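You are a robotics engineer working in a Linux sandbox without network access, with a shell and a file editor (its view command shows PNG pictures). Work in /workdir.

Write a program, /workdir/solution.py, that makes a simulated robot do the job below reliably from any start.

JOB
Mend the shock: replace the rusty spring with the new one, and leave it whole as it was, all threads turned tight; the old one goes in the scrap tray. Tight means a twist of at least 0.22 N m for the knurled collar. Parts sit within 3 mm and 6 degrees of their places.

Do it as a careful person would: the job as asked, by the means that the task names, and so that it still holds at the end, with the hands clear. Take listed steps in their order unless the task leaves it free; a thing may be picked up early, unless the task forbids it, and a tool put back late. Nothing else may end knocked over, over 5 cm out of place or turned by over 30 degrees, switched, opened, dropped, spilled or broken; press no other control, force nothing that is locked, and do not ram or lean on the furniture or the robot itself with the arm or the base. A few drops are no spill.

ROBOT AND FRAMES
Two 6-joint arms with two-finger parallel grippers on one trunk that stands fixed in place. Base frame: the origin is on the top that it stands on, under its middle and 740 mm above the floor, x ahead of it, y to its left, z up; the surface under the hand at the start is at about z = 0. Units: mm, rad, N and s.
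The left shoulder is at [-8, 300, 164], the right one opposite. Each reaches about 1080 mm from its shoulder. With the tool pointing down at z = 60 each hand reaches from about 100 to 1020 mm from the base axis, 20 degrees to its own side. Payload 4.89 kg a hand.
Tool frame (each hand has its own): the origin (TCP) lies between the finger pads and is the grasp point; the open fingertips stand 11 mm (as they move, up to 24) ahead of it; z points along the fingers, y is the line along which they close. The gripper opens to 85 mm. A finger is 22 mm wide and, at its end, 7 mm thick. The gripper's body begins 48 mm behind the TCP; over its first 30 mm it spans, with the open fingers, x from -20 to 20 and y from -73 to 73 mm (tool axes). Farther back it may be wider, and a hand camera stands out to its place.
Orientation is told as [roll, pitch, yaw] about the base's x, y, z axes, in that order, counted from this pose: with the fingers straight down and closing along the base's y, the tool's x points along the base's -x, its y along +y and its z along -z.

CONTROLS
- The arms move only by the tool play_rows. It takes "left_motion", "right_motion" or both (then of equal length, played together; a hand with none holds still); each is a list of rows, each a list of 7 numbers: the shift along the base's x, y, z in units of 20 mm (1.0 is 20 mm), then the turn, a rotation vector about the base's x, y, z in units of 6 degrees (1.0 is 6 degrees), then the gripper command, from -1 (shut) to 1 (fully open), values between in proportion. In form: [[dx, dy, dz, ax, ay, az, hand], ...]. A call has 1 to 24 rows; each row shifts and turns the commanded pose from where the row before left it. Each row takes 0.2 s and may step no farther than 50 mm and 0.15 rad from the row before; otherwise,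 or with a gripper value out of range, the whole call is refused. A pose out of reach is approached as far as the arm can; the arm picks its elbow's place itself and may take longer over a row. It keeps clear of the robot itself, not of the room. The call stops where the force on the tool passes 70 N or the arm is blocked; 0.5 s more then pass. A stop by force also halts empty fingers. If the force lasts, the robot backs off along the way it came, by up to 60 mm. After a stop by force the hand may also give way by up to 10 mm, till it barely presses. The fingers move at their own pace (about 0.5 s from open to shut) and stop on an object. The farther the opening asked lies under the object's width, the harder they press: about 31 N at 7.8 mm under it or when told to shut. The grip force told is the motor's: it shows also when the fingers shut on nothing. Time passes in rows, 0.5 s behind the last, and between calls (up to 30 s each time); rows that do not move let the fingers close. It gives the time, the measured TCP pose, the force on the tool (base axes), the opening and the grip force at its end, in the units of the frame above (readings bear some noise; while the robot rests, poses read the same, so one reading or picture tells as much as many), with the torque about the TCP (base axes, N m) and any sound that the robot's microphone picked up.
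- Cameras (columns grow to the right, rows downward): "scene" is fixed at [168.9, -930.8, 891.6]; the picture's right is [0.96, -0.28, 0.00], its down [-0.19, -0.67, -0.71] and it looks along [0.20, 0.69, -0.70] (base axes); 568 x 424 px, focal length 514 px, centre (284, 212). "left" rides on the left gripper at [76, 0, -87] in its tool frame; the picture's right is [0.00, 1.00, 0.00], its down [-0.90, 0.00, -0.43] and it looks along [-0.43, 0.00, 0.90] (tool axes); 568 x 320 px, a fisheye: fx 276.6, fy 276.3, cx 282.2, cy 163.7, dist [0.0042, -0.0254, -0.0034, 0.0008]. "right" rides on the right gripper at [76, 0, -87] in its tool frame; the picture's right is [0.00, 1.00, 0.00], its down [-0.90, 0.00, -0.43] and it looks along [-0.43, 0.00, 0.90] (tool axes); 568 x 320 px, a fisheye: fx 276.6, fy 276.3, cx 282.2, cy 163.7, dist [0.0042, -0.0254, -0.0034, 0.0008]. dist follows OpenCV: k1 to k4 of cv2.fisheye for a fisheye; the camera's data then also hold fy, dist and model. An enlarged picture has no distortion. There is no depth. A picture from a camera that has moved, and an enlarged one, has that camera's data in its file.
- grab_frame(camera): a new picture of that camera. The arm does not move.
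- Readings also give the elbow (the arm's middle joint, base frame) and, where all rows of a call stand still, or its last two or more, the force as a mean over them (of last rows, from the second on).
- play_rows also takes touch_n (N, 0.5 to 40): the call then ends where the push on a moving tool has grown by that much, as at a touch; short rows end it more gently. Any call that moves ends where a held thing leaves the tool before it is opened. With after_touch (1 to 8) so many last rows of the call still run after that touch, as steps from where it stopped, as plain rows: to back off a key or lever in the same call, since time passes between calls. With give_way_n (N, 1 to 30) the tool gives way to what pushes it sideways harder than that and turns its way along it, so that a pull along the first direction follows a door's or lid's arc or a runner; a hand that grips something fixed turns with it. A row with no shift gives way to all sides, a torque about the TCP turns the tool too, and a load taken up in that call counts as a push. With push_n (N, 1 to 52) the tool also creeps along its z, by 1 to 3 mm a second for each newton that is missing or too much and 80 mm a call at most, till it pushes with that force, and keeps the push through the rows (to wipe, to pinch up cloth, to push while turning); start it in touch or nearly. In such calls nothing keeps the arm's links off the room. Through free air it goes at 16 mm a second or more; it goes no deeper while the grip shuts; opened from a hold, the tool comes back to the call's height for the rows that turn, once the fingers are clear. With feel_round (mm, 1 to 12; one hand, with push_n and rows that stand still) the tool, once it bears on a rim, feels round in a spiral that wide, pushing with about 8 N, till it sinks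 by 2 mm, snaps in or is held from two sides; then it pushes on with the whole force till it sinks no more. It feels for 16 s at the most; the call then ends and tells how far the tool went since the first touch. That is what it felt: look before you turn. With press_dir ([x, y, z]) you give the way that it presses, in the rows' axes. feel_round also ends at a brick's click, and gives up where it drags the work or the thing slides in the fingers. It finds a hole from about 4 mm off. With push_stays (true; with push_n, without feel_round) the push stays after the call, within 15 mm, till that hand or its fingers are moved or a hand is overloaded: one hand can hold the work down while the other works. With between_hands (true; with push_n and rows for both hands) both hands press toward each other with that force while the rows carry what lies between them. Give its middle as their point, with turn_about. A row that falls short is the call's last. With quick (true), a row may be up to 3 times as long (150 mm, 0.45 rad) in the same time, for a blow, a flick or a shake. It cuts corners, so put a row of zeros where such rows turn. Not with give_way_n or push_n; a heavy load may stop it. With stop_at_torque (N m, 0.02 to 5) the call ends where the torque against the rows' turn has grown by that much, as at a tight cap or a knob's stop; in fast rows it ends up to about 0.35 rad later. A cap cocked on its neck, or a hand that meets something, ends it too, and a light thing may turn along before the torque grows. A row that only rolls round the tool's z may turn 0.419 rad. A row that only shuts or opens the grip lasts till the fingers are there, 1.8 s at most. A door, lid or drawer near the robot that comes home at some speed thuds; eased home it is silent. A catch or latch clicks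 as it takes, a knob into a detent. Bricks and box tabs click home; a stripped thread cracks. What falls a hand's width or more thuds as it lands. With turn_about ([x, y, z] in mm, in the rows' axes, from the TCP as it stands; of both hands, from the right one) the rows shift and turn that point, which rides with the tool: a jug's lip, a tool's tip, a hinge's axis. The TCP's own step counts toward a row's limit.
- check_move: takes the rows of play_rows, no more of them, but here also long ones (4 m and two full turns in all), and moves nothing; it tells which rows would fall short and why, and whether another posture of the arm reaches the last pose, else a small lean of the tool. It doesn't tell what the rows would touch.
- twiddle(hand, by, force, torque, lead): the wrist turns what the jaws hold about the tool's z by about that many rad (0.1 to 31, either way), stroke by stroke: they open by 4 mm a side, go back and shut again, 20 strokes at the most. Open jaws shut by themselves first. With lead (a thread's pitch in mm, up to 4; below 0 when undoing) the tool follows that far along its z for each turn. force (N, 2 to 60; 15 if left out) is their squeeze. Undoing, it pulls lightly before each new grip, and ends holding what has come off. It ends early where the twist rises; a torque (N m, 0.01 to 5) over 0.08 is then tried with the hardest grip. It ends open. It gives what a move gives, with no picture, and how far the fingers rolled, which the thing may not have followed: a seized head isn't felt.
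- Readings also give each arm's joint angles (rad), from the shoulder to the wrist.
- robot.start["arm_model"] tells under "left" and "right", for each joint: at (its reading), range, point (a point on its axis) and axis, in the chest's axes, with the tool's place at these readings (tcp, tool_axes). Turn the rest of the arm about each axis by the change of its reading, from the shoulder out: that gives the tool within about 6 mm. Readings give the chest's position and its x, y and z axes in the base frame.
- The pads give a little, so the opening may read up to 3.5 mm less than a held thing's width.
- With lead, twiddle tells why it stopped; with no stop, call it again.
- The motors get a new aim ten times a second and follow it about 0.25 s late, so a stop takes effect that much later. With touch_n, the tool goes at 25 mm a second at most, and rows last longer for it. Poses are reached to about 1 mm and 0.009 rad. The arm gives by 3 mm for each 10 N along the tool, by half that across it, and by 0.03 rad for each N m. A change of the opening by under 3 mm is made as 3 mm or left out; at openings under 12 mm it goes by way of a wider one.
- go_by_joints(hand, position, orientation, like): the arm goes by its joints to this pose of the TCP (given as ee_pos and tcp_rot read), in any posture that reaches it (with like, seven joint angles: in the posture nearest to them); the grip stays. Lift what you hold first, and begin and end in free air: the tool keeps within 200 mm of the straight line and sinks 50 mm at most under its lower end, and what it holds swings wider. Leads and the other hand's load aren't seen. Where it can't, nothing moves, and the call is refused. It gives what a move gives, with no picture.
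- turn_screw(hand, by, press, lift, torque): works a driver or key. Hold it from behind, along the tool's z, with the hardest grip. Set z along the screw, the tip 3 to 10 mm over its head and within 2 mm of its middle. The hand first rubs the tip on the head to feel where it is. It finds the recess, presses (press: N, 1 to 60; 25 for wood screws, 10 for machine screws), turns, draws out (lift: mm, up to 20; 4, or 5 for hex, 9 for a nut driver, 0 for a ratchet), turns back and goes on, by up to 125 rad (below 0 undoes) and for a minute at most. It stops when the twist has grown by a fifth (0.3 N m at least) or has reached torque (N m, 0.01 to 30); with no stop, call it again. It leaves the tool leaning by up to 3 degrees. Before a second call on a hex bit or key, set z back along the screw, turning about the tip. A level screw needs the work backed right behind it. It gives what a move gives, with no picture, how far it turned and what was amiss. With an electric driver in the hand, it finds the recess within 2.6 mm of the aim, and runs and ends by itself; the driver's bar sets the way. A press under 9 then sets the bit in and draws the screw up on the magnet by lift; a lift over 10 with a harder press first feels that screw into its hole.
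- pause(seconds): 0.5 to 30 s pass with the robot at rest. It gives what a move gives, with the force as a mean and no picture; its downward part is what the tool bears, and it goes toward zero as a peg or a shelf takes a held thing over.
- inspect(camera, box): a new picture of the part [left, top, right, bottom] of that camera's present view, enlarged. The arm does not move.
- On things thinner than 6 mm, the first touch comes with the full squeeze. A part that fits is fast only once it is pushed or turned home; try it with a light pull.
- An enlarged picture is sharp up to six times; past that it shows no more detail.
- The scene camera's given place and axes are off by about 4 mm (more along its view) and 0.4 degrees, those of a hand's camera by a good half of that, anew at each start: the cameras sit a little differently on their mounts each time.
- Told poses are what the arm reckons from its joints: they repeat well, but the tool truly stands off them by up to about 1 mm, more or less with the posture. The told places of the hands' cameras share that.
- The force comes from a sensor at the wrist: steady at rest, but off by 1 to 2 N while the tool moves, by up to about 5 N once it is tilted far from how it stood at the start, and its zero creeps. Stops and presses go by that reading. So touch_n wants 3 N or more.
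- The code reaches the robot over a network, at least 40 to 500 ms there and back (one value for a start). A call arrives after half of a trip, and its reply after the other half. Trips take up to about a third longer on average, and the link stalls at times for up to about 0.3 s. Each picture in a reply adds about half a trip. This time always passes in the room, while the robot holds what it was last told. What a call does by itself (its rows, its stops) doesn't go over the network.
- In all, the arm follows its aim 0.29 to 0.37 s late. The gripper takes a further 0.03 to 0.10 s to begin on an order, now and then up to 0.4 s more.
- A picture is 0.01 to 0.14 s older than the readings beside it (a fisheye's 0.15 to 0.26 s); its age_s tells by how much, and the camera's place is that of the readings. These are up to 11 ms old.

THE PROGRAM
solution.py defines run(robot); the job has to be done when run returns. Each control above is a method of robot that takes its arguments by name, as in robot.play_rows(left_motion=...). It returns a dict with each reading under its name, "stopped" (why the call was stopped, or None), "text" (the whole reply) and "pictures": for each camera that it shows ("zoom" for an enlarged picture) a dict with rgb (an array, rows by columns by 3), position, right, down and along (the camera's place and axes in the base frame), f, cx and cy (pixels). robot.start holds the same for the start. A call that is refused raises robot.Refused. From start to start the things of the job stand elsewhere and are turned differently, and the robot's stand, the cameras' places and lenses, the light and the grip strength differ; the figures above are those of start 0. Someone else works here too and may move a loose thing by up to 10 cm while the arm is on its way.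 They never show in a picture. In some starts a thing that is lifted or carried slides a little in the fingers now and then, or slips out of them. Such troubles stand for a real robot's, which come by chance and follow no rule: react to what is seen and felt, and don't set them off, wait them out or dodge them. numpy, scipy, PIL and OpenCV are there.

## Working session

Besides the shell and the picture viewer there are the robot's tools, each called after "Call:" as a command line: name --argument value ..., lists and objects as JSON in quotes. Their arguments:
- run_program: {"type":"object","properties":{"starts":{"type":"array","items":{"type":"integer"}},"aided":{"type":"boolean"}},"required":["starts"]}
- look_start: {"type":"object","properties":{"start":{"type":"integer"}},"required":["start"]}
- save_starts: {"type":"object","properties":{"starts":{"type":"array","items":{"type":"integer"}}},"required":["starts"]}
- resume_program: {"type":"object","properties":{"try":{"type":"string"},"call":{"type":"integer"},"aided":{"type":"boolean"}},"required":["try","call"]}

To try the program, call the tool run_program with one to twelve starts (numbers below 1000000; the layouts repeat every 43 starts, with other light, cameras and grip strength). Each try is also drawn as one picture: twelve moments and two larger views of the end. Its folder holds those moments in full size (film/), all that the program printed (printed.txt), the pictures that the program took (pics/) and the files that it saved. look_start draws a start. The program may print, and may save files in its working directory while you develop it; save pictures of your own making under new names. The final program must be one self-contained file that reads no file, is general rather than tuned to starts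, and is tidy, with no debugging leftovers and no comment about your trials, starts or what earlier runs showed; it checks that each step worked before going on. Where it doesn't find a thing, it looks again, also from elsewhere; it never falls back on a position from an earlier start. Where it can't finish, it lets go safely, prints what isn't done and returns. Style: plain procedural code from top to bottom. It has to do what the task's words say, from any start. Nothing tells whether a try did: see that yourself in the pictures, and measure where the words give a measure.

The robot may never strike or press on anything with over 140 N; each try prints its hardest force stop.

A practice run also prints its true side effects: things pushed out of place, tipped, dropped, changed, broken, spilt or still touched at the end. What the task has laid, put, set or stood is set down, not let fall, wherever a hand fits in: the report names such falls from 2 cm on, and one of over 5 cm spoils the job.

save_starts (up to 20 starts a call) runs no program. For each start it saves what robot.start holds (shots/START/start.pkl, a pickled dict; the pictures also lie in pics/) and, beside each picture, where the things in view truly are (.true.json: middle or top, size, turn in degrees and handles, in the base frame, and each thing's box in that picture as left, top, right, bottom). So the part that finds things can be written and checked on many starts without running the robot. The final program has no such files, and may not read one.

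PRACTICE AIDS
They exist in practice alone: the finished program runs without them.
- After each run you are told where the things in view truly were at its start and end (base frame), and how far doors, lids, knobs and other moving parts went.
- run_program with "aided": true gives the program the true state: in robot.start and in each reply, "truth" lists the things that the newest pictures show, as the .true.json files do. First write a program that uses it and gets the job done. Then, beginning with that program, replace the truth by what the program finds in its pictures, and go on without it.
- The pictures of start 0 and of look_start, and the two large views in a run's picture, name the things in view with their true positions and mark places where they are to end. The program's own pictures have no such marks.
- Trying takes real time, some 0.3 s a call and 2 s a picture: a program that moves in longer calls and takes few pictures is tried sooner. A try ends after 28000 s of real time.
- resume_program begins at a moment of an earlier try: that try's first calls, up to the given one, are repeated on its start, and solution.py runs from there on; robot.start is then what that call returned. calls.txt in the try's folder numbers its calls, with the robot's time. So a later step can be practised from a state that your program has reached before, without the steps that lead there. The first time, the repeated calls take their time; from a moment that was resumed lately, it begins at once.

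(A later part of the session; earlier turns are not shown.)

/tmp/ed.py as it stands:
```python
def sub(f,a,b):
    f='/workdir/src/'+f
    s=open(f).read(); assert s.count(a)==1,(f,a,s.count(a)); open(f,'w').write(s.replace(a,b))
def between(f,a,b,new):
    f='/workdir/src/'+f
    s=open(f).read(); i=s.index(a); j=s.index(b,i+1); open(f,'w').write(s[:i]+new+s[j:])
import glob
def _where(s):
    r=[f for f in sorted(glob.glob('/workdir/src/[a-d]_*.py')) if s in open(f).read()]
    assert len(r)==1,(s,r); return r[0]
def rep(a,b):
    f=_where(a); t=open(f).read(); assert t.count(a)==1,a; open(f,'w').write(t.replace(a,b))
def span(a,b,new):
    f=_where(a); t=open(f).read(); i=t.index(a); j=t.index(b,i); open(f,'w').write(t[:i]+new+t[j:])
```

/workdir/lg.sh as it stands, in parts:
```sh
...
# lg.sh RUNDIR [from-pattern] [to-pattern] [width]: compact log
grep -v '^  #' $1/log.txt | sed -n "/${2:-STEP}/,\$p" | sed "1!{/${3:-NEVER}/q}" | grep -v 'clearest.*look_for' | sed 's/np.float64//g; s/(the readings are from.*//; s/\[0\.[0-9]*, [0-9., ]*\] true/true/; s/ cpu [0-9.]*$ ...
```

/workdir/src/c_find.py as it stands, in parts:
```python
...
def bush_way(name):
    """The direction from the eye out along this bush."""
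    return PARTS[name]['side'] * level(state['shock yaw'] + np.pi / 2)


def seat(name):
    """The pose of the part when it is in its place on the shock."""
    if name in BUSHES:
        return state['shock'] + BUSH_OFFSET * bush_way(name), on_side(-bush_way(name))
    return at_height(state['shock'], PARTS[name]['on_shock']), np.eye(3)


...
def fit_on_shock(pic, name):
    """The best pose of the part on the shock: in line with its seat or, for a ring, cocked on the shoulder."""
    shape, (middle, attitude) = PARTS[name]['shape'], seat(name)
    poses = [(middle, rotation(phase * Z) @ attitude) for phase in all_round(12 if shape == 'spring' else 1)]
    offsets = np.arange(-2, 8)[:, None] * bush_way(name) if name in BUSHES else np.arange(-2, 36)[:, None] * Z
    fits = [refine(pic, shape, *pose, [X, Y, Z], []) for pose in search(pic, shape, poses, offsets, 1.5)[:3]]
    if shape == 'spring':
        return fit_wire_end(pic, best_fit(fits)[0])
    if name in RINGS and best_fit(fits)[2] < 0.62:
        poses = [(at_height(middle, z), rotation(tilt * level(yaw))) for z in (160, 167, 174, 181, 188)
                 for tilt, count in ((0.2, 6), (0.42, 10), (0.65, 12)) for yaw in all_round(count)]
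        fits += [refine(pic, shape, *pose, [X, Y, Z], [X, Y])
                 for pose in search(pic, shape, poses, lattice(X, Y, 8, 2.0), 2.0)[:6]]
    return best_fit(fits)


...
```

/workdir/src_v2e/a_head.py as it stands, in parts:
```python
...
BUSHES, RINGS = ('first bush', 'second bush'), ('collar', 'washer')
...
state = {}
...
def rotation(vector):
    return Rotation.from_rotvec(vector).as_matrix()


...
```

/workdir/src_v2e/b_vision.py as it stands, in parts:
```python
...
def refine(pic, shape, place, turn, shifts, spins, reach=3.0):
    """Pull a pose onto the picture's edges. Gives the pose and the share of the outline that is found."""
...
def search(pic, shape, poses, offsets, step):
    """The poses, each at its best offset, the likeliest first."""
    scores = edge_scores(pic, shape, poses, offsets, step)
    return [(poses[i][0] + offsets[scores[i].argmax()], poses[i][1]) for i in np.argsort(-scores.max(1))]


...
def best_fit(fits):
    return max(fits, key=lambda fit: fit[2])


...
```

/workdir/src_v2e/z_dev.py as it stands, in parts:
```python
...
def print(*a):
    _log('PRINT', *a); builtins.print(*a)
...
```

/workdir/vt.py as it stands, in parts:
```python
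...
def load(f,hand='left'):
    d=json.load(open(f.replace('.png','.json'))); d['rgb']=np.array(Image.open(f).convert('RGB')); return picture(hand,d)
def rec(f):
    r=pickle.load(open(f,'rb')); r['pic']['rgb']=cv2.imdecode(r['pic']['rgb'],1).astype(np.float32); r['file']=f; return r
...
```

Call:
run_program --starts '[325,326,327,328,329,330,331,332,333,334,335,336]'

```text
start 325: the program ran to its end; ended at 628 s after 381 calls; force stops 0; side effects: none; picture: runs/054_start325/film.png
truly, at the start (base frame, mm): new spring middle [405.0, 60.0, 48.0], turned -42.0 degrees; nylon washer middle [350.0, 150.0, 155.0], turned -90.0 degrees; knurled collar middle [350.0, 150.0, 166.0], turned -90.0 degrees; eye bush middle [350.0, 161.0, 195.0], turned 90.0 degrees; eye bush middle [350.0, 139.0, 195.0], turned 90.0 degrees; rusty spring middle [350.0, 150.0, 104.0], turned -90.0 degrees; shock scrap top [430.0, 430.0, 4.0], turned -90.0 degrees; scrap tray middle [430.0, 430.0, 18.0], turned -90.0 degrees; leaflet middle [733.0, -28.0, 133.0], turned -84.0 degrees; wooden mallet middle [790.0, 650.0, 30.0], turned -82.0 degrees
truly, at the end (base frame, mm): new spring middle [350.0, 150.0, 104.0], turned -90.0 degrees; nylon washer middle [350.0, 151.0, 155.0], turned -90.0 degrees; knurled collar middle [350.0, 150.0, 166.0], turned -174.0 degrees; eye bush middle [350.0, 161.0, 195.0], turned 0.0 degrees; eye bush middle [350.0, 139.0, 195.0], turned 180.0 degrees; rusty spring middle [430.0, 434.0, 52.0], turned -75.0 degrees; shock scrap top [430.0, 430.0, 4.0], turned -90.0 degrees
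The shock is mended and the rusty spring is in the scrap tray.

start 326: the program ran to its end; ended at 704 s after 417 calls; force stops 0; side effects: none; picture: runs/054_start326/film.png
truly, at the start (base frame, mm): new spring middle [289.0, -266.0, 48.0], turned -37.0 degrees; nylon washer middle [250.0, -50.0, 155.0], turned -90.0 degrees; knurled collar middle [250.0, -50.0, 166.0], turned -90.0 degrees; eye bush middle [250.0, -39.0, 195.0], turned 90.0 degrees; eye bush middle [250.0, -61.0, 195.0], turned 90.0 degrees; rusty spring middle [250.0, -50.0, 104.0], turned -90.0 degrees; shock scrap top [330.0, 230.0, 4.0], turned -90.0 degrees; leaflet middle [532.0, -323.0, 133.0], turned -73.0 degrees
truly, at the end (base frame, mm): new spring middle [250.0, -50.0, 104.0], turned -91.0 degrees; nylon washer middle [250.0, -50.0, 155.0], turned -90.0 degrees; knurled collar middle [250.0, -50.0, 166.0], turned -156.0 degrees; eye bush middle [250.0, -39.0, 195.0], turned 180.0 degrees; eye bush middle [250.0, -61.0, 195.0], turned 0.0 degrees; rusty spring middle [332.0, 229.0, 52.0], turned -105.0 degrees; shock scrap top [330.0, 230.0, 4.0], turned -90.0 degrees; scrap tray middle [330.0, 230.0, 18.0], turned -90.0 degrees
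Trying to push in the first bush: the first bush is no longer where it was.
The shock is mended and the rusty spring is in the scrap tray.

start 327: the program ran to its end; ended at 765 s after 404 calls; force stops 0; side effects: none; picture: runs/054_start327/film.png
truly, at the start (base frame, mm): new spring middle [395.0, 282.0, 48.0], turned -175.0 degrees; nylon washer middle [350.0, 150.0, 155.0], turned -90.0 degrees; knurled collar middle [350.0, 150.0, 166.0], turned -90.0 degrees; eye bush middle [350.0, 161.0, 195.0], turned 90.0 degrees; eye bush middle [350.0, 139.0, 195.0], turned 90.0 degrees; rusty spring middle [350.0, 150.0, 104.0], turned -90.0 degrees; shock scrap top [430.0, 430.0, 4.0], turned -90.0 degrees; leaflet middle [669.0, -104.0, 133.0], turned -86.0 degrees; scrap tray middle [430.0, 430.0, 18.0], turned -90.0 degrees
truly, at the end (base frame, mm): new spring middle [349.0, 150.0, 104.0], turned -92.0 degrees; nylon washer middle [350.0, 150.0, 155.0], turned -90.0 degrees; knurled collar middle [350.0, 150.0, 166.0], turned -164.0 degrees; eye bush middle [350.0, 161.0, 195.0], turned 180.0 degrees; eye bush middle [350.0, 139.0, 195.0], turned 180.0 degrees; rusty spring middle [430.0, 430.0, 52.0], turned -75.0 degrees; shock scrap top [430.0, 430.0, 4.0], turned -90.0 degrees
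Trying to push in the second bush: the second bush is no longer where it was.
The shock is mended and the rusty spring is in the scrap tray.

start 328: the program ran to its end; ended at 632 s after 381 calls; force stops 0; side effects: none; picture: runs/054_start328/film.png
truly, at the start (base frame, mm): new spring middle [197.0, -306.0, 48.0], turned 166.0 degrees; nylon washer middle [200.0, -100.0, 155.0], turned -90.0 degrees; knurled collar middle [200.0, -100.0, 166.0], turned -90.0 degrees; eye bush middle [200.0, -89.0, 195.0], turned 90.0 degrees; eye bush middle [200.0, -111.0, 195.0], turned 90.0 degrees; rusty spring middle [200.0, -100.0, 104.0], turned -90.0 degrees; shock scrap top [280.0, 180.0, 4.0], turned -90.0 degrees; leaflet middle [507.0, -251.0, 133.0], turned -80.0 degrees
truly, at the end (base frame, mm): new spring middle [199.0, -101.0, 104.0], turned -95.0 degrees; nylon washer middle [200.0, -100.0, 155.0], turned -90.0 degrees; knurled collar middle [200.0, -100.0, 166.0], turned -174.0 degrees; eye bush middle [200.0, -89.0, 195.0], turned 0.0 degrees; eye bush middle [200.0, -111.0, 195.0], turned 0.0 degrees; rusty spring middle [281.0, 178.0, 52.0], turned -105.0 degrees; shock scrap top [280.0, 180.0, 4.0], turned -90.0 degrees
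The shock is mended and the rusty spring is in the scrap tray.

start 329: the program ran to its end; ended at 717 s after 378 calls; force stops 0; side effects: none; picture: runs/054_start329/film.png
truly, at the start (base frame, mm): new spring middle [404.0, -264.0, 48.0], turned 167.0 degrees; nylon washer middle [250.0, -50.0, 155.0], turned -90.0 degrees; knurled collar middle [250.0, -50.0, 166.0], turned -90.0 degrees; eye bush middle [250.0, -39.0, 195.0], turned 90.0 degrees; eye bush middle [250.0, -61.0, 195.0], turned 90.0 degrees; rusty spring middle [250.0, -50.0, 104.0], turned -90.0 degrees; shock scrap top [330.0, 230.0, 4.0], turned -90.0 degrees; leaflet middle [650.0, -211.0, 133.0], turned -90.0 degrees; safety goggles middle [650.0, -680.0, 37.0], turned -110.0 degrees
truly, at the end (base frame, mm): new spring middle [250.0, -50.0, 104.0], turned -90.0 degrees; nylon washer middle [250.0, -50.0, 155.0], turned -90.0 degrees; knurled collar middle [250.0, -50.0, 166.0], turned 171.0 degrees; eye bush middle [250.0, -39.0, 195.0], turned 180.0 degrees; eye bush middle [250.0, -61.0, 195.0], turned 0.0 degrees; rusty spring middle [329.0, 229.0, 52.0], turned -105.0 degrees; shock scrap top [330.0, 230.0, 4.0], turned -90.0 degrees; scrap tray middle [330.0, 230.0, 18.0], turned -90.0 degrees
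The shock is mended and the rusty spring is in the scrap tray.

start 330: the program ran to its end; ended at 748 s after 442 calls; force stops 0; side effects: none; picture: runs/054_start330/film.png
truly, at the start (base frame, mm): new spring middle [208.0, -137.0, 48.0], turned -162.0 degrees; nylon washer middle [250.0, 50.0, 155.0], turned -90.0 degrees; knurled collar middle [250.0, 50.0, 166.0], turned -90.0 degrees; eye bush middle [250.0, 61.0, 195.0], turned 90.0 degrees; eye bush middle [250.0, 39.0, 195.0], turned 90.0 degrees; rusty spring middle [250.0, 50.0, 104.0], turned -90.0 degrees; shock scrap top [330.0, 330.0, 4.0], turned -90.0 degrees; leaflet middle [495.0, -132.0, 133.0], turned -94.0 degrees
truly, at the end (base frame, mm): new spring middle [250.0, 49.0, 104.0], turned -93.0 degrees; nylon washer middle [250.0, 50.0, 155.0], turned -90.0 degrees; knurled collar middle [250.0, 50.0, 166.0], turned 152.0 degrees; eye bush middle [250.0, 61.0, 195.0], turned 180.0 degrees; eye bush middle [250.0, 39.0, 195.0], turned 180.0 degrees; rusty spring middle [332.0, 331.0, 52.0], turned -75.0 degrees; shock scrap top [330.0, 330.0, 4.0], turned -90.0 degrees; scrap tray middle [330.0, 330.0, 18.0], turned -90.0 degrees
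Trying to screw the collar tight: the fingers missed the collar.
The shock is mended and the rusty spring is in the scrap tray.

start 331: the program ran to its end; ended at 785 s after 401 calls; force stops 0; side effects: none; picture: runs/054_start331/film.png
truly, at the start (base frame, mm): new spring middle [290.0, -113.0, 48.0], turned -140.0 degrees; nylon washer middle [250.0, 50.0, 155.0], turned -90.0 degrees; knurled collar middle [250.0, 50.0, 166.0], turned -90.0 degrees; eye bush middle [250.0, 61.0, 195.0], turned 90.0 degrees; eye bush middle [250.0, 39.0, 195.0], turned 90.0 degrees; rusty spring middle [250.0, 50.0, 104.0], turned -90.0 degrees; shock scrap top [330.0, 330.0, 4.0], turned -90.0 degrees; leaflet middle [571.0, -175.0, 133.0], turned -73.0 degrees; wooden mallet middle [690.0, 550.0, 30.0], turned -82.0 degrees
truly, at the end (base frame, mm): new spring middle [250.0, 50.0, 104.0], turned -92.0 degrees; nylon washer middle [250.0, 50.0, 155.0], turned -89.0 degrees; knurled collar middle [250.0, 50.0, 166.0], turned -171.0 degrees; eye bush middle [250.0, 61.0, 195.0], turned 180.0 degrees; eye bush middle [250.0, 39.0, 195.0], turned 180.0 degrees; rusty spring middle [332.0, 325.0, 52.0], turned -90.0 degrees; scrap tray middle [330.0, 330.0, 18.0], turned -90.0 degrees
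Trying to push in the second bush: the second bush is no longer where it was.
The shock is mended and the rusty spring is in the scrap tray.

start 332: the program ran to its end; ended at 671 s after 378 calls; force stops 0; side effects: none; picture: runs/054_start332/film.png
truly, at the start (base frame, mm): new spring middle [171.0, 46.0, 48.0], turned 41.0 degrees; nylon washer middle [250.0, 50.0, 155.0], turned -90.0 degrees; knurled collar middle [250.0, 50.0, 166.0], turned -90.0 degrees; eye bush middle [250.0, 61.0, 195.0], turned 90.0 degrees; eye bush middle [250.0, 39.0, 195.0], turned 90.0 degrees; rusty spring middle [250.0, 50.0, 104.0], turned -90.0 degrees; shock scrap top [330.0, 330.0, 4.0], turned -90.0 degrees; leaflet middle [559.0, -97.0, 133.0], turned -108.0 degrees; wooden mallet middle [690.0, 550.0, 30.0], turned -82.0 degrees; scrap tray middle [330.0, 330.0, 18.0], turned -90.0 degrees
truly, at the end (base frame, mm): new spring middle [249.0, 50.0, 104.0], turned -89.0 degrees; nylon washer middle [250.0, 50.0, 155.0], turned -90.0 degrees; knurled collar middle [250.0, 50.0, 166.0], turned -147.0 degrees; eye bush middle [250.0, 61.0, 195.0], turned 0.0 degrees; eye bush middle [250.0, 39.0, 195.0], turned 0.0 degrees; rusty spring middle [333.0, 330.0, 52.0], turned -75.0 degrees; shock scrap top [330.0, 330.0, 4.0], turned -90.0 degrees; scrap tray middle [330.0, 330.0, 18.0], turned -90.0 degrees
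The shock is mended and the rusty spring is in the scrap tray.

start 333: the program ran to its end; ended at 726 s after 412 calls; force stops 0; side effects: none; picture: runs/054_start333/film.png
truly, at the start (base frame, mm): new spring middle [353.0, -268.0, 48.0], turned 161.0 degrees; nylon washer middle [350.0, -150.0, 155.0], turned -90.0 degrees; knurled collar middle [350.0, -150.0, 166.0], turned -90.0 degrees; eye bush middle [350.0, -139.0, 195.0], turned 90.0 degrees; eye bush middle [350.0, -161.0, 195.0], turned 90.0 degrees; rusty spring middle [350.0, -150.0, 104.0], turned -90.0 degrees; shock scrap top [430.0, 130.0, 4.0], turned -90.0 degrees; leaflet middle [659.0, -330.0, 133.0], turned -83.0 degrees
truly, at the end (base frame, mm): new spring middle [351.0, -150.0, 104.0], turned -90.0 degrees; nylon washer middle [350.0, -151.0, 155.0], turned -88.0 degrees; knurled collar middle [350.0, -150.0, 166.0], turned 176.0 degrees; eye bush middle [350.0, -139.0, 195.0], turned 180.0 degrees; eye bush middle [350.0, -161.0, 195.0], turned 0.0 degrees; rusty spring middle [430.0, 130.0, 52.0], turned -105.0 degrees; shock scrap top [430.0, 130.0, 4.0], turned -90.0 degrees
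Trying to push in the first bush: the first bush is not on its seat.
The shock is mended and the rusty spring is in the scrap tray.

start 334: the program ran to its end; ended at 722 s after 373 calls; force stops 0; side effects: none; picture: runs/054_start334/film.png
truly, at the start (base frame, mm): new spring middle [487.0, -154.0, 48.0], turned 119.0 degrees; nylon washer middle [350.0, -50.0, 155.0], turned -90.0 degrees; knurled collar middle [350.0, -50.0, 166.0], turned -90.0 degrees; eye bush middle [350.0, -39.0, 195.0], turned 90.0 degrees; eye bush middle [350.0, -61.0, 195.0], turned 90.0 degrees; rusty spring middle [350.0, -50.0, 104.0], turned -90.0 degrees; shock scrap top [430.0, 230.0, 4.0], turned -90.0 degrees; scrap tray middle [430.0, 230.0, 18.0], turned -90.0 degrees
truly, at the end (base frame, mm): new spring middle [350.0, -51.0, 104.0], turned -89.0 degrees; nylon washer middle [350.0, -51.0, 155.0], turned -90.0 degrees; knurled collar middle [350.0, -50.0, 166.0], turned -152.0 degrees; eye bush middle [350.0, -39.0, 195.0], turned 180.0 degrees; eye bush middle [350.0, -61.0, 195.0], turned 0.0 degrees; rusty spring middle [434.0, 229.0, 52.0], turned -105.0 degrees; shock scrap top [430.0, 230.0, 4.0], turned -90.0 degrees
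The shock is mended and the rusty spring is in the scrap tray.

start 335: the program ran to its end; ended at 708 s after 382 calls; force stops 0; side effects: none; picture: runs/054_start335/film.png
truly, at the start (base frame, mm): new spring middle [198.0, -162.0, 48.0], turned 110.0 degrees; nylon washer middle [250.0, -50.0, 155.0], turned -90.0 degrees; knurled collar middle [250.0, -50.0, 166.0], turned -90.0 degrees; eye bush middle [250.0, -39.0, 195.0], turned 90.0 degrees; eye bush middle [250.0, -61.0, 195.0], turned 90.0 degrees; rusty spring middle [250.0, -50.0, 104.0], turned -90.0 degrees; shock scrap top [330.0, 230.0, 4.0], turned -90.0 degrees; leaflet middle [536.0, -226.0, 133.0], turned -94.0 degrees; scrap tray middle [330.0, 230.0, 18.0], turned -90.0 degrees
truly, at the end (base frame, mm): new spring middle [249.0, -50.0, 104.0], turned -92.0 degrees; nylon washer middle [250.0, -50.0, 155.0], turned -90.0 degrees; knurled collar middle [250.0, -50.0, 166.0], turned 177.0 degrees; eye bush middle [250.0, -39.0, 195.0], turned 180.0 degrees; eye bush middle [250.0, -61.0, 195.0], turned 180.0 degrees; rusty spring middle [331.0, 231.0, 52.0], turned -105.0 degrees; shock scrap top [330.0, 230.0, 4.0], turned -90.0 degrees; scrap tray middle [330.0, 230.0, 18.0], turned -90.0 degrees
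The shock is mended and the rusty spring is in the scrap tray.

start 336: the program ran to its end; ended at 661 s after 398 calls; force stops 0; side effects: none; picture: runs/054_start336/film.png
truly, at the start (base frame, mm): new spring middle [224.0, -89.0, 48.0], turned -130.0 degrees; nylon washer middle [250.0, 50.0, 155.0], turned -90.0 degrees; knurled collar middle [250.0, 50.0, 166.0], turned -90.0 degrees; eye bush middle [250.0, 61.0, 195.0], turned 90.0 degrees; eye bush middle [250.0, 39.0, 195.0], turned 90.0 degrees; rusty spring middle [250.0, 50.0, 104.0], turned -90.0 degrees; shock scrap top [330.0, 330.0, 4.0], turned -90.0 degrees; leaflet middle [471.0, -103.0, 133.0], turned -91.0 degrees; scrap tray middle [330.0, 330.0, 18.0], turned -90.0 degrees; wooden mallet middle [690.0, 550.0, 30.0], turned -82.0 degrees
truly, at the end (base frame, mm): new spring middle [249.0, 49.0, 104.0], turned -92.0 degrees; nylon washer middle [250.0, 50.0, 155.0], turned -90.0 degrees; knurled collar middle [250.0, 50.0, 166.0], turned -153.0 degrees; eye bush middle [250.0, 61.0, 195.0], turned 0.0 degrees; eye bush middle [250.0, 39.0, 195.0], turned 0.0 degrees; rusty spring middle [332.0, 330.0, 52.0], turned -90.0 degrees; shock scrap top [330.0, 330.0, 4.0], turned -90.0 degrees; scrap tray middle [330.0, 330.0, 18.0], turned -90.0 degrees
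The shock is mended and the rusty spring is in the scrap tray.
```

```bash
cd /workdir; ls runs/054_start333; ls runs/054_start333/pics | grep png | tail -22; cat ps.py; sed -n '300,360p' runs/054_start333/calls.txt | cut -c1-170
```

```text
calls.txt
film
film.png
pics
printed.txt
solution.py
244_zoom.png
247_zoom.png
252_zoom.png
265_zoom.png
273_zoom.png
276_zoom.png
281_zoom.png
294_zoom.png
349_zoom.png
352_zoom.png
355_zoom.png
366_zoom.png
385_zoom.png
388_zoom.png
402_zoom.png
413_zoom.png
417_zoom.png
421_zoom.png
432_zoom.png
443_zoom.png
458_zoom.png
461_left.png
# ps.py RUN n1 n2 ... : sheet of the run's pictures
import sys,glob,cv2,numpy as np
run=sys.argv[1]; ims=[]
for n in sys.argv[2:]:
    f=glob.glob('%s/pics/%03d_*.png'%(run,int(n)))[0]
    im=cv2.imread(f); s=400/max(im.shape[:2]); im=cv2.resize(im,None,fx=s,fy=s,interpolation=cv2.INTER_AREA)
    t=np.zeros((400,400,3),np.uint8); t[:im.shape[0],:im.shape[1]]=im
    cv2.putText(t,n,(5,20),0,0.7,(0,255,255),2); ims.append(t)
while len(ims)%4: ims.append(np.zeros((400,400,3),np.uint8))
cv2.imwrite('/tmp/m.png',np.vstack([np.hstack(ims[i:i+4]) for i in range(0,len(ims),4)]))
300 561.9 s twiddle
301 563.5 s play_rows
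302 564.6 s play_rows
303 564.7 s inspect
304 567.5 s play_rows
305 569.5 s play_rows
306 569.6 s inspect
307 571.9 s play_rows
308 573.1 s play_rows
309 573.2 s inspect
310 574.3 s play_rows
311 575.4 s play_rows
312 576.4 s play_rows
313 580.8 s play_rows
314 581.8 s play_rows
315 583.0 s play_rows
316 584.5 s play_rows
317 585.9 s play_rows
318 587.7 s play_rows
319 589.3 s play_rows
320 589.5 s inspect
321 590.6 s play_rows
322 592.0 s play_rows
323 593.0 s play_rows
324 594.1 s play_rows
325 596.6 s play_rows
326 597.8 s play_rows
327 598.9 s play_rows
328 601.4 s play_rows
329 602.6 s play_rows
330 603.6 s play_rows
331 607.1 s play_rows
332 608.7 s play_rows
333 609.7 s play_rows
334 611.3 s play_rows
335 612.8 s play_rows
336 614.5 s play_rows
337 615.5 s play_rows
338 615.6 s inspect
339 616.8 s play_rows
340 617.8 s play_rows
341 617.9 s inspect
342 619.0 s play_rows
343 620.1 s play_rows
344 621.5 s play_rows
345 622.5 s play_rows
346 625.7 s play_rows
347 626.8 s play_rows
348 628.0 s play_rows
349 630.0 s play_rows
350 631.4 s play_rows
351 632.6 s play_rows
352 633.7 s play_rows
353 634.7 s play_rows
354 634.8 s inspect
355 635.9 s play_rows
356 637.4 s play_rows
357 638.4 s play_rows
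358 641.9 s play_rows
359 643.5 s play_rows
360 644.5 s play_rows
```

```bash
cd /workdir; python3 ps.py runs/054_start333 352 355 366 385 388 402 413 443
```

```text
(no output)
```

View /tmp/m.png

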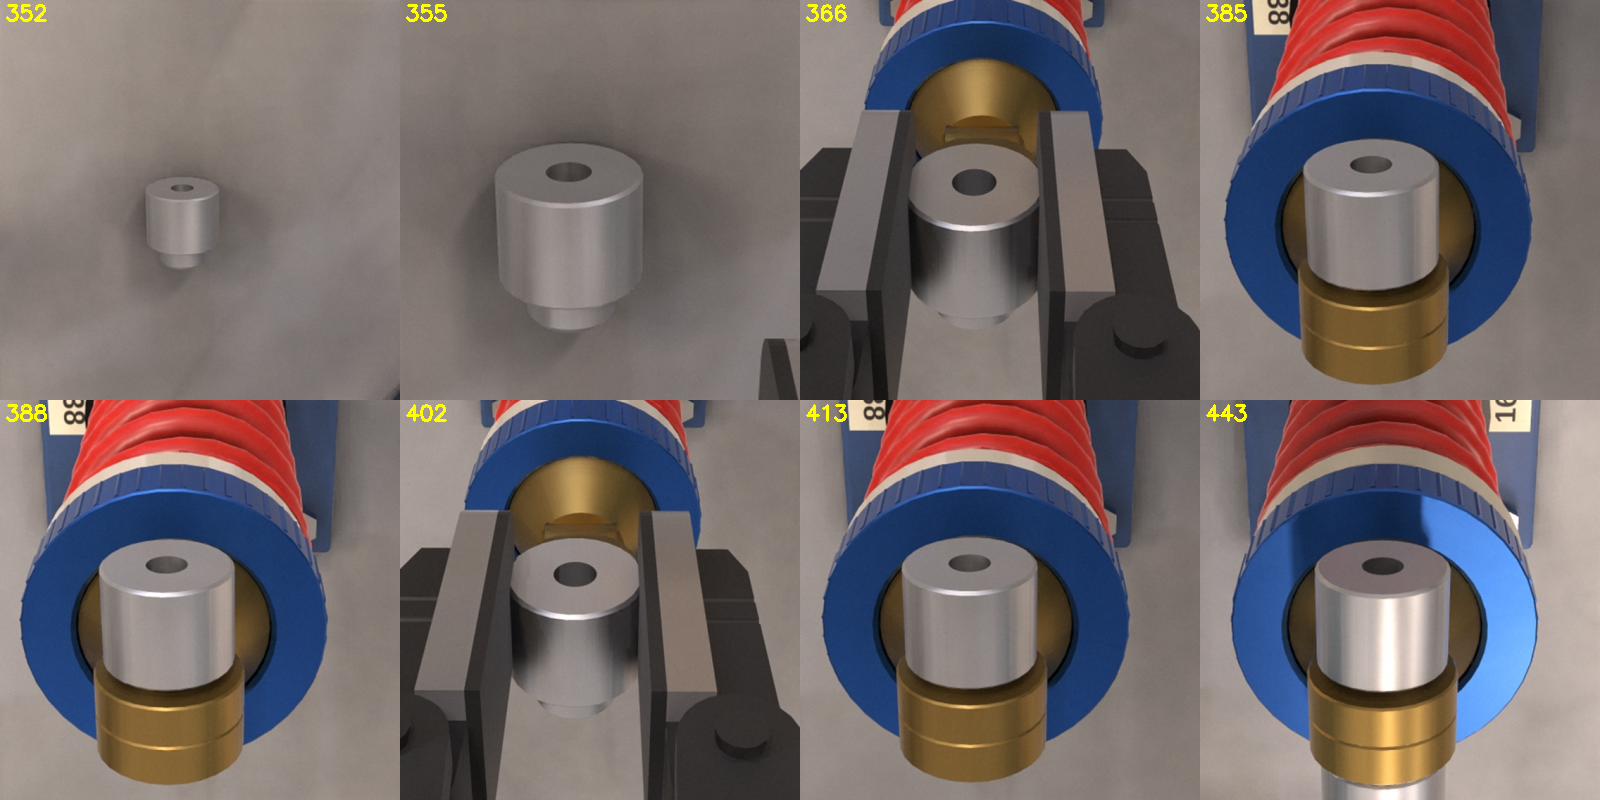

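```bash
cd /workdir; cat > /tmp/st.py <<'E'
import glob,re,numpy as np,ast,collections
D=collections.defaultdict(list)
for f in sorted(glob.glob('/workdir/runs/04[4-9]_*/log.txt')+glob.glob('/workdir/runs/05*/log.txt')):
    t=open(f).read()
    m=re.findall(r'measure_shock True shock (\[[^\]]*\])',t)
    if not m: continue
    s=np.array(ast.literal_eval(m[-1]))
    for n,p in re.findall(r'look_on_shock (first bush|second bush|collar|washer|new spring) (\[[^\]]*\])',t):
        p=np.array(ast.literal_eval(p))
        if 'bush' in n:
            d=p-s; d=np.array([d[0],abs(d[1])-13.9,d[2]])
        else: d=p-[s[0],s[1],{'collar':165.7,'washer':155.6,'new spring':103.6}[n]]
        D['bush' if 'bush' in n else n].append((np.linalg.norm(d),*d,f.split('/')[-2]))
for n,v in D.items():
    a=np.array([x[:4] for x in v]); print(n,len(v),'mean',a.mean(0).round(2),'sd',a.std(0).round(2))
    for x in sorted(v,reverse=True)[:8]: print('   ',np.round(x[:4],1),x[4])
E
python3 /tmp/st.py; sed -n 1,30p vt.py
```

```text
new spring 52 mean [ 1.65 -0.3  -0.05  1.43] sd [0.47 0.61 0.47 0.46]
    [ 3.  -2.   0.7  2.1] 053_start318
    [ 2.9 -0.8 -0.8  2.7] 052_start302
    [ 2.4 -1.1  0.2  2.1] 052_start305
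    [ 2.3 -1.   0.4  2. ] 044_start112
    [ 2.3 -0.8 -0.3  2.1] 046_start203
    [ 2.2 -1.1  0.   1.9] 044_start104
    [ 2.2 -0.6  0.2  2.1] 052_start309
    [ 2.2 -0.5 -0.3  2.1] 053_start315
washer 52 mean [ 0.85 -0.34  0.02  0.49] sd [0.24 0.31 0.48 0.32]
    [ 1.7 -0.1 -0.7  1.6] 053_start316
    [ 1.4 -0.6  1.1  0.6] 052_start306
    [ 1.3 -0.9  0.1  0.9] 046_start208
    [ 1.2 -0.2 -0.5  1.1] 046_start201
    [ 1.1 -0.7  0.6  0.6] 053_start313
    [ 1.1 -0.4 -0.7  0.8] 052_start304
    [ 1.1 -0.3  0.5  0.9] 053_start324
    [ 1.1 -0.4 -0.6  0.8] 053_start317
collar 53 mean [0.74 0.01 0.04 0.63] sd [1.28 0.19 0.16 1.32]
    [ 9.7 -0.2  0.1  9.7] 046_start208
    [ 2.1  0.  -0.1  2.1] 052_start308
    [ 1.1 -0.2 -0.1  1.1] 046_start204
    [ 1.  -0.2 -0.2  1. ] 051_start38
    [ 1.  -0.2 -0.1  1. ] 046_start208
    [ 0.9 -0.2 -0.1  0.9] 052_start301
    [ 0.9 -0.4  0.   0.8] 046_start201
    [ 0.9 -0.1  0.3  0.8] 053_start319
bush 102 mean [ 2.9  -0.04  2.41  1.58] sd [0.31 0.15 0.34 0.29]
    [ 3.5 -0.2  3.1  1.8] 051_start26
    [ 3.4 -0.2  3.   1.7] 046_start201
    [ 3.4 -0.   2.9  1.8] 052_start307
    [ 3.4 -0.1  2.7  2. ] 052_start307
    [ 3.4 -0.2  2.7  2. ] 053_start315
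    [ 3.4 -0.1  3.   1.6] 053_start316
    [ 3.4 -0.1  2.8  1.8] 044_start107
    [ 3.3 -0.1  2.5  2.2] 044_start103
import pickle, glob, sys
exec(open('src/a_head.py').read()+open('src/b_vision.py').read()+open('src/c_find.py').read()+open('src/d_steps.py').read())
import json
from PIL import Image
state['mount']={'left':np.zeros(3),'right':np.zeros(3)}
def load(f,hand='left'):
    d=json.load(open(f.replace('.png','.json'))); d['rgb']=np.array(Image.open(f).convert('RGB')); return picture(hand,d)
def rec(f):
    r=pickle.load(open(f,'rb')); r['pic']['rgb']=cv2.imdecode(r['pic']['rgb'],1).astype(np.float32); r['file']=f; return r
def draw(pic,shape,place,turn,im=None,col=(0,255,0)):
    im=pic['rgb'].astype(np.uint8).copy() if im is None else im
    for u in outline(pic,shape,place,turn)[1]: cv2.circle(im,(int(u[0]*8),int(u[1]*8)),8,col,-1,cv2.LINE_AA,3)
    return im
def sheet(ims,out='/tmp/m.png',cols=4,w=400,labels=None):
    T=[]
    for i,im in enumerate(ims):
        t=cv2.resize(np.ascontiguousarray(np.asarray(im).astype(np.uint8)[::-1,::-1]),(w,w),interpolation=cv2.INTER_AREA)
        if labels: cv2.putText(t,labels[i],(2,12),0,0.42,(0,255,0),1,cv2.LINE_AA)
        T.append(t)
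    while len(T)%cols: T.append(np.zeros_like(T[0]))
    Image.fromarray(np.vstack([np.hstack(T[i:i+cols]) for i in range(0,len(T),cols)])).save(out)
```

```bash
cd /workdir; cat > /tmp/t.py <<'E'
import os; os.chdir('/workdir'); exec(open('vt.py').read())
out=[]
for d in sorted(glob.glob('runs/05[123]_*')+glob.glob('runs/044_*')):
    for f in sorted(glob.glob(d+'/view_*.pkl')):
        r=pickle.load(open(f,'rb'))
        if r['caller']!='look_on_shock' or r['locals']['name'] not in BUSHES: continue
        r=rec(f); state.update(r['state']); pic=r['pic']; name=r['locals']['name']
        pic['shock']=state['shock'], rotation(state['shock yaw']*Z)
        m,a=seat(name); w=bush_way(name); row=[]
        for sh in ([X,Y,Z],[X,Y]):
            fit=best_fit([refine(pic,'bush',*p,sh,[]) for p in search(pic,'bush',[(m,a)],np.arange(-2,8)[:,None]*w,1.5)[:3]])
            e=fit[0]-m; row+=[np.linalg.norm(e),e@w,e@np.cross(Z,w),e[2],fit[2]]
        out.append(row)
o=np.array(out); np.set_printoptions(precision=2,suppress=True); print(len(o)); print('mean',o.mean(0)); print('sd  ',o.std(0)); print('min ',o.min(0)); print('max ',o.max(0))
E
python3 /tmp/t.py; n=$(grep -n "STEP push in the second" runs/053_start315/log.txt | cut -d: -f1); sed -n "$((n+18)),$((n+48))p" runs/053_start315/log.txt | cut -c1-190
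```

```text
88
mean [2.88 2.39 0.01 1.56 0.98 1.65 1.65 0.01 0.   0.98]
sd   [0.3  0.34 0.17 0.28 0.01 0.35 0.35 0.17 0.   0.01]
min  [ 2.    0.98 -0.39  0.42  0.95  0.22  0.16 -0.34  0.    0.94]
max  [3.49 3.   0.39 2.15 0.99 2.16 2.16 0.39 0.   0.99]
  #345 565.0 l [470.6, 189.6, 26.1] [-0.001, -0.002, 0.023] F [-0.4, -0.4, 1.9] Tz 0.01 w 18.5 33.8 
  #346 566.2 l [470.4, 189.6, 37.6] [-0.001, -0.002, 0.023] F [-0.1, -0.6, 0.4] Tz 0.0 w 18.5 33.9 
  #347 567.5 l [469.8, 189.6, 82.5] [-0.001, -0.002, 0.023] F [-0.2, -0.8, 0.2] Tz -0.01 w 18.5 33.5 
  #348 569.5 l [470.0, 189.3, 344.5] [-0.001, -0.002, 0.023] F [0.1, -0.1, 0.3] Tz -0.01 w 18.5 33.6 
  #349 572.7 l [249.2, 16.6, 344.1] [0.002, -0.005, 1.567] F [0.4, -0.2, 0.8] Tz -0.01 w 18.5 33.9 
  #350 574.2 l [249.3, 16.4, 257.0] [0.0, -0.005, 1.566] F [0.0, -0.2, 1.1] Tz -0.01 w 18.5 33.6 
  #351 inspect left
* check_hold second bush inhand [-6.6, 0.0, 17.7] ax [-1.0, -0.005, -0.017] ph 176 world [249.3, 23.0, 239.4] [0.91] true [] cpu 0.0
  #352 575.2 l [249.5, 15.1, 256.8] [0.0, -0.005, 1.566] F [-0.7, -0.1, 1.1] Tz -0.01 w 18.5 33.6 
  #353 576.4 l [248.9, 15.3, 212.7] [0.0, -0.005, 1.566] F [-0.2, -0.4, 1.0] Tz 0.02 w 18.5 33.6 
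  #354 577.3 l [248.9, 20.2, 211.7] [0.0, -0.005, 1.566] F [-0.3, -0.4, 0.2] Tz 0.0 w 18.5 34.4 
  #355 580.9 l [249.7, 29.1, 212.0] [-0.002, 0.004, 1.565] F [0.0, -1.6, 0.1] Tz 0.0 w 18.5 33.7 stopped in row 14 (left hand): TOUCH
  #356 582.4 l [249.7, 29.4, 212.1] [0.0, 0.007, 1.566] F [2.1, -13.7, -1.9] Tz -0.01 w 18.5 33.9 
  #357 583.2 l [249.8, 29.0, 211.9] [0.002, -0.004, 1.565] F [0.4, -2.4, 0.2] Tz 0.03 w 18.5 34.4 
  #358 584.3 l [248.9, 29.7, 211.7] [0.002, -0.004, 1.565] F [0.3, -0.8, 0.3] Tz 0.01 w 35.9 0.0 
  #359 585.5 l [249.4, 29.7, 256.6] [0.0, -0.004, 1.565] F [-0.4, 0.0, -0.4] Tz 0.0 w 35.9 0.0 
  #360 587.0 l [249.3, 36.5, 256.5] [0.002, -0.004, 1.565] F [-0.1, -0.5, 0.6] Tz -0.02 w 85.3 0.0 
  #361 587.9 l [249.2, 36.5, 254.4] [0.002, -0.004, 1.565] F [0.1, -0.5, 0.7] Tz 0.01 w 85.3 0.1 
  #362 inspect left
* look_on_shock second bush [249.5, 33.7, 196.5] ax [0.005, 1.0, 0.0] ph 89 [0.98] true [] cpu 0.1
STEP squeeze the bushes home call 362 t 587.9
  #363 589.5 l [249.1, 36.6, 255.0] [0.0, -0.003, -0.009] F [0.1, 0.0, 1.0] Tz -0.01 w 85.3 0.0 
  #364 590.4 l [249.2, 50.0, 255.7] [-0.002, -0.003, -0.004] F [-0.2, -0.4, 0.9] Tz -0.03 w 85.3 0.0 
  #365 591.4 l [249.2, 49.9, 255.7] [0.0, -0.003, -0.004] F [-0.3, -0.4, 0.5] Tz -0.02 w 64.0 0.0 
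  #366 592.3 l [249.3, 49.9, 230.9] [0.0, -0.003, -0.004] F [-0.6, 0.5, 0.7] Tz 0.0 w 64.0 0.1 
  #367 595.1 l [249.2, 49.8, 209.0] [0.0, -0.003, -0.004] F [0.4, -0.1, 1.1] Tz -0.01 w 64.0 0.2 
  #368 596.0 l [249.2, 49.8, 209.0] [0.0, -0.003, -0.004] F [0.2, -0.2, 1.2] Tz 0.0 w 64.0 0.0 
  #369 601.7 l [249.2, 49.7, 209.8] [-0.002, -0.003, -0.004] F [-1.3, -3.2, 3.6] Tz 0.02 w 42.8 34.1 heard: snap, snap
  #370 603.2 l [249.2, 49.7, 209.7] [-0.002, -0.003, -0.004] F [0.1, -0.1, 0.7] Tz 0.0 w 63.6 0.1 
  #371 604.4 l [249.3, 50.5, 254.3] [-0.002, -0.005, -0.004] F [-0.6, -0.3, 0.1] Tz -0.01 w 63.6 0.1 
STEP see that the rusty spring is still in the tray call 371 t 604.4
```

```bash
cd /workdir; python3 - <<'E'
exec(open('/tmp/ed.py').read())
rep("""    offsets = np.arange(-2, 8)[:, None] * bush_way(name) if name in BUSHES else np.arange(-2, 36)[:, None] * Z
    fits = [refine(pic, shape, *pose, [X, Y, Z], []) for pose in search(pic, shape, poses, offsets, 1.5)[:3]]
""","""    way, reach, shifts = (bush_way(name), 8, [X, Y]) if name in BUSHES else (Z, 36, [X, Y, Z])
    fits = [refine(pic, shape, *pose, shifts, [])
            for pose in search(pic, shape, poses, np.arange(-2, reach)[:, None] * way, 1.5)[:3]]
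""")
E
cat > /tmp/au.py <<'E'
import glob,re,numpy as np,ast,collections
D=collections.defaultdict(list)
call=re.compile(r'  #(\d+) ([\d.]+) ([lr]) (\[[^\]]*\]) (\[[^\]]*\]) F (\[[^\]]*\]) Tz (\S+) w (\S+) (\S+) ?(.*)')
for f in sorted(glob.glob('/workdir/runs/04[46]_*/log.txt')+glob.glob('/workdir/runs/05[23]*/log.txt')):
    run=f.split('/')[-2]; step=''; prev=None; hist=[]; first={}
    def add(k,v): D[k].append((v,run))
    for l in open(f):
        l=l.rstrip('\n')
        if l.startswith('STEP'): step=l[5:].split(' call')[0]; continue
        m=call.match(l)
        if m:
            c=dict(p=np.array(ast.literal_eval(m[4])),F=np.array(ast.literal_eval(m[6])),w=float(m[8]),g=float(m[9]),x=m[10])
            if prev and prev['g']<5 and c['g']>12 and c['w']>5: add('grip width: '+step,c['w'])
            if 'squeeze' in step and c['g']>12: add('grip force',c['g'])
            if 'TOUCH' in c['x']:
                if c['p'][2]>150 and 'bush' not in step: add('touch z on shock: '+step,c['p'][2])
                if 'push in' in step and c['p'][2]>150: first[step]=first.get(step,0)+1
            add('peak F',np.abs(c['F']).max()) if np.abs(c['F']).max()>14 else None
            prev=c; continue
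        m=re.match(r'\* check_hold (.*?) inhand (\[[^\]]*\]) ax (\[[^\]]*\]).*world \[[^\]]*\] (\[[^\]]*\])',l)
        if m:
            n=m[1].replace('first ','').replace('second ',''); o=ast.literal_eval(m[2]); a=ast.literal_eval(m[3])
            add('hold share '+n,max(ast.literal_eval(m[4]) or [0]))
            if re.match('fit|screw|push',step): add('hold ahead '+n,o[2]); add('hold pitch '+n,abs(a[2] if 'bush' in n else a[0]))
        m=re.match(r'\* look_on_shock (.*?) (\[.*ph \S+|None) (\[[^\]]*\])',l)
        if m: add('on shock share '+m[1].replace('first ','').replace('second ',''),max(ast.literal_eval(m[3]) or [0]))
        m=re.match(r'\* fit_shock .*ph \S+ (\S+)',l)
        if m: add('shock share',float(m[1]))
        m=re.match(r'\* precheck \[[^\]]*\] (\[[^\]]*\])',l)
        if m: add('precheck '+step,ast.literal_eval(m[1])[-1])
    for k,v in first.items(): add('touches: '+k,v)
for k in sorted(D):
    v=sorted(D[k]); a=np.array([x[0] for x in v])
    print('%-58s n%4d  low %s  med %.2f  high %s'%(k,len(a),np.round(a[:3],2),np.median(a),np.round(a[-3:],2)))
E
python3 /tmp/au.py
```

```text
grip force                                                 n  43  low [22.4 23.7 23.8]  med 31.40  high [42.9 44.  44.6]
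grip width: fit the new spring                             n  52  low [47.5 47.6 47.6]  med 48.20  high [48.8 48.9 48.9]
grip width: fit the washer                                 n  45  low [47.6 48.  48. ]  med 50.00  high [50.2 50.2 50.2]
grip width: lift off the washer                            n  44  low [49.9 49.9 49.9]  med 50.00  high [50.2 50.2 50.2]
grip width: pull out the first bush                        n  44  low [18.6 18.6 18.6]  med 18.80  high [18.9 18.9 18.9]
grip width: pull out the second bush                       n  45  low [18.3 18.6 18.6]  med 18.80  high [18.9 18.9 18.9]
grip width: push in the first bush                         n  47  low [17.9 18.  18.2]  med 18.40  high [18.5 18.5 18.8]
grip width: push in the second bush                        n  45  low [17.9 18.2 18.2]  med 18.40  high [18.5 18.8 18.9]
grip width: put the rusty spring in the scrap tray         n  44  low [48.6 48.6 48.6]  med 48.80  high [48.9 48.9 49. ]
grip width: screw the collar tight                         n 362  low [48.3 48.3 48.3]  med 50.70  high [50.9 50.9 50.9]
grip width: squeeze the bushes home                        n  43  low [42.7 42.8 42.8]  med 42.80  high [42.9 43.2 43.3]
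grip width: take off the collar                            n 350  low [48.3 48.3 48.3]  med 50.30  high [50.9 50.9 50.9]
hold ahead bush                                            n  91  low [16.3 16.5 16.6]  med 17.80  high [22.2 22.8 23.3]
hold ahead collar                                          n  49  low [16.4 16.5 17.2]  med 17.90  high [19.3 19.6 19.6]
hold ahead new spring                                      n  53  low [22.5 23.5 27.3]  med 58.20  high [59.6 59.9 60.1]
hold ahead washer                                          n  45  low [18.7 18.7 18.9]  med 19.90  high [20.6 20.8 21. ]
hold pitch bush                                            n  91  low [0. 0. 0.]  med 0.02  high [0.5 0.5 0.5]
hold pitch collar                                          n  49  low [0. 0. 0.]  med 0.01  high [0.31 0.52 0.85]
hold pitch new spring                                      n  53  low [0. 0. 0.]  med 0.01  high [0.7  0.85 0.85]
hold pitch washer                                          n  45  low [0.01 0.01 0.01]  med 0.02  high [0.03 0.03 0.31]
hold share bush                                            n 179  low [0.83 0.85 0.85]  med 0.92  high [0.97 0.97 0.98]
hold share collar                                          n  93  low [0.85 0.85 0.85]  med 0.92  high [0.95 0.95 0.96]
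hold share new spring                                      n  53  low [0.81 0.82 0.83]  med 0.92  high [0.95 0.96 0.97]
hold share rusty spring                                    n  88  low [0.79 0.79 0.79]  med 0.84  high [0.89 0.89 0.9 ]
hold share washer                                          n  89  low [0.76 0.76 0.77]  med 0.84  high [0.9 0.9 0.9]
on shock share bush                                        n  86  low [0.95 0.95 0.95]  med 0.98  high [0.99 0.99 0.99]
on shock share collar                                      n  47  low [0.82 0.84 0.86]  med 0.92  high [0.95 0.96 0.96]
on shock share new spring                                  n  44  low [0.77 0.78 0.79]  med 0.86  high [0.9  0.91 0.91]
on shock share rusty spring                                n  44  low [0.58 0.61 0.61]  med 0.68  high [0.75 0.77 0.8 ]
on shock share washer                                      n  44  low [0.72 0.72 0.73]  med 0.80  high [0.86 0.86 0.87]
peak F                                                     n  20  low [14.1 14.2 14.3]  med 14.70  high [15.8 19.3 21. ]
precheck fit the new spring                                n  54  low [0.8  0.82 0.86]  med 0.90  high [0.94 0.94 0.95]
precheck fit the washer                                    n  47  low [0.91 0.91 0.93]  med 0.97  high [0.99 0.99 0.99]
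precheck push in the first bush                            n  49  low [0.8  0.8  0.81]  med 0.89  high [0.92 0.93 0.94]
precheck push in the second bush                           n  44  low [0.81 0.85 0.85]  med 0.89  high [0.93 0.94 0.94]
precheck screw the collar tight                            n  52  low [0.91 0.92 0.92]  med 0.94  high [0.95 0.96 0.96]
shock share                                                n 220  low [0.8  0.83 0.83]  med 0.91  high [0.95 0.96 0.96]
touch z on shock: fit the new spring                       n  62  low [160.9 161.3 161.4]  med 162.55  high [207.1 247.9 264.7]
touch z on shock: fit the washer                           n  48  low [173.5 173.7 173.8]  med 174.70  high [193.6 194.  194.7]
touch z on shock: screw the collar tight                   n  44  low [191.5 191.9 192.2]  med 192.95  high [193.5 193.7 194. ]
touches: push in the first bush                            n  41  low [1 1 1]  med 1.00  high [3 3 3]
touches: push in the second bush                           n  43  low [1 1 1]  med 1.00  high [3 3 4]
```

```bash
cd /workdir; cat >> /tmp/au.py <<'E'
print()
for k in D:
    if k.startswith('touches'): print(k,collections.Counter(v for v,_ in D[k]),[x for x in D[k] if x[0]>1])
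    if k.startswith('touch z on shock: fit'): print(k,[x for x in sorted(D[k]) if x[0]>(166 if 'spring' in k else 178)])
E
python3 /tmp/au.py | tail -4 | sed 's/np.float64//g'
```

```text
touch z on shock: fit the new spring [((166.8), '052_start312'), ((167.4), '046_start207'), ((167.8), '046_start207'), ((167.9), '046_start207'), ((168.0), '046_start207'), ((169.3), '046_start207'), ((170.8), '046_start207'), ((180.5), '052_start307'), ((181.7), '044_start111'), ((184.9), '053_start317'), ((185.1), '046_start206'), ((194.9), '053_start314'), ((196.7), '046_start207'), ((201.4), '046_start201'), ((205.1), '046_start204'), ((207.1), '053_start317'), ((247.9), '052_start312'), ((264.7), '046_start207')]
touch z on shock: fit the washer [((193.5), '052_start304'), ((193.6), '046_start204'), ((194.0), '053_start314'), ((194.7), '046_start206')]
touches: push in the first bush Counter({1: 37, 3: 4}) [(3, '046_start204'), (3, '046_start208'), (3, '053_start317'), (3, '053_start320')]
touches: push in the second bush Counter({1: 39, 3: 3, 4: 1}) [(3, '044_start104'), (4, '044_start113'), (3, '046_start204'), (3, '052_start308')]
```

```bash
cd /workdir; for r in 053_start317 052_start308; do echo == $r; awk '/STEP push in the first/,/STEP squeeze/' runs/$r/log.txt | grep -A22 "check_hold" | grep -v "clearest\|fit_resting\|precheck" | cut -c1-150 | sed 's/stopped in row//' | grep -B1 "TOUCH\|look_on" | head -30; done; grep -h measure_shock runs/053_start317/log.txt runs/052_start308/log.txt
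```

```text
== 053_start317
  #334 617.5 l [350.6, -122.7, 211.3] [0.002, -0.001, -1.565] F [-0.3, 1.0, 0.2] Tz -0.03 w 18.4 27.8 
  #335 620.1 l [350.5, -127.3, 211.7] [0.0, 0.003, -1.567] F [-0.8, 0.6, 0.4] Tz -0.03 w 18.4 28.0  10 (left hand): TOUCH
--
  #337 622.5 l [350.7, -122.4, 210.5] [-0.002, 0.003, -1.567] F [-0.3, 0.7, 0.1] Tz -0.02 w 18.4 27.7 
  #338 625.2 l [351.0, -125.8, 210.4] [-0.004, 0.007, -1.567] F [-0.4, 1.5, 0.1] Tz -0.03 w 18.4 27.8  10 (left hand): TOUCH
--
  #340 627.5 l [351.5, -122.4, 213.2] [-0.002, -0.002, -1.568] F [0.0, 0.7, -0.3] Tz -0.03 w 18.4 27.8 
  #341 631.2 l [350.2, -130.5, 212.0] [-0.003, 0.003, -1.567] F [-0.9, 2.6, -2.1] Tz -0.04 w 18.4 27.7  14 (left hand): TOUCH
--
  #348 inspect left
* look_on_shock first bush [350.7, -133.9, 196.8] ax [0.001, -1.0, 0.0] ph -89 [0.98] true [] cpu 0.1
--
  #370 674.4 l [350.9, -177.9, 211.4] [0.0, 0.0, 1.567] F [-0.3, 0.7, 0.1] Tz -0.04 w 18.4 28.2 
  #371 678.2 l [350.4, -169.0, 211.5] [0.002, 0.004, 1.569] F [-1.2, -0.6, 0.2] Tz 0.0 w 18.4 28.1  14 (left hand): TOUCH
--
  #378 inspect left
* look_on_shock second bush [351.1, -166.8, 196.8] ax [-0.001, 1.0, 0.0] ph 90 [0.97] true [] cpu 0.1
== 052_start308
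  #400 853.0 l [350.6, -22.1, 211.4] [0.0, -0.002, -1.569] F [-0.4, 0.6, 0.1] Tz 0.01 w 17.9 26.0 
  #401 856.6 l [350.2, -30.5, 211.6] [0.0, 0.0, -1.578] F [-1.0, 1.8, -0.3] Tz 0.01 w 17.9 25.9  13 (left hand): TOUCH
--
  #408 inspect left
* look_on_shock first bush [350.1, -34.6, 196.7] ax [-0.003, -1.0, 0.0] ph -90 [0.97] true [] cpu 0.1
--
  #428 903.1 l [350.7, -77.9, 210.2] [0.0, 0.005, 1.569] F [0.1, 0.1, -0.4] Tz 0.01 w 18.2 25.9 
  #429 905.9 l [351.0, -73.9, 210.4] [-0.004, 0.007, 1.565] F [-0.7, -0.5, -0.2] Tz 0.0 w 18.2 25.9  9 (left hand): TOUCH
--
  #431 908.6 l [351.0, -77.2, 209.3] [-0.004, 0.007, 1.565] F [-0.1, 0.6, -0.5] Tz -0.01 w 18.2 25.4 
  #432 911.2 l [351.1, -74.1, 209.4] [-0.004, 0.007, 1.565] F [-0.1, -0.4, -0.1] Tz -0.01 w 18.2 26.1  9 (left hand): TOUCH
--
  #434 914.0 l [350.8, -77.3, 211.9] [-0.004, 0.007, 1.565] F [0.0, 0.3, -0.1] Tz -0.01 w 18.2 26.2 
  #435 917.7 l [349.8, -69.2, 211.4] [0.0, 0.014, 1.565] F [-0.7, -1.9, 0.0] Tz 0.0 w 18.2 26.4  14 (left hand): TOUCH
--
  #442 inspect left
* look_on_shock second bush [350.5, -67.2, 197.0] ax [0.003, 1.0, 0.0] ph 89 [0.98] true [] cpu 0.1
* measure_shock True shock [350.98, -150.53, 195.01] yaw 0.001 mount [0.26, -0.37, 2.35] true [] cpu 0.7
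* measure_shock True shock [350.47, -50.89, 195.01] yaw -0.003 mount [-0.72, -1.22, 2.73] true [] cpu 0.7
```

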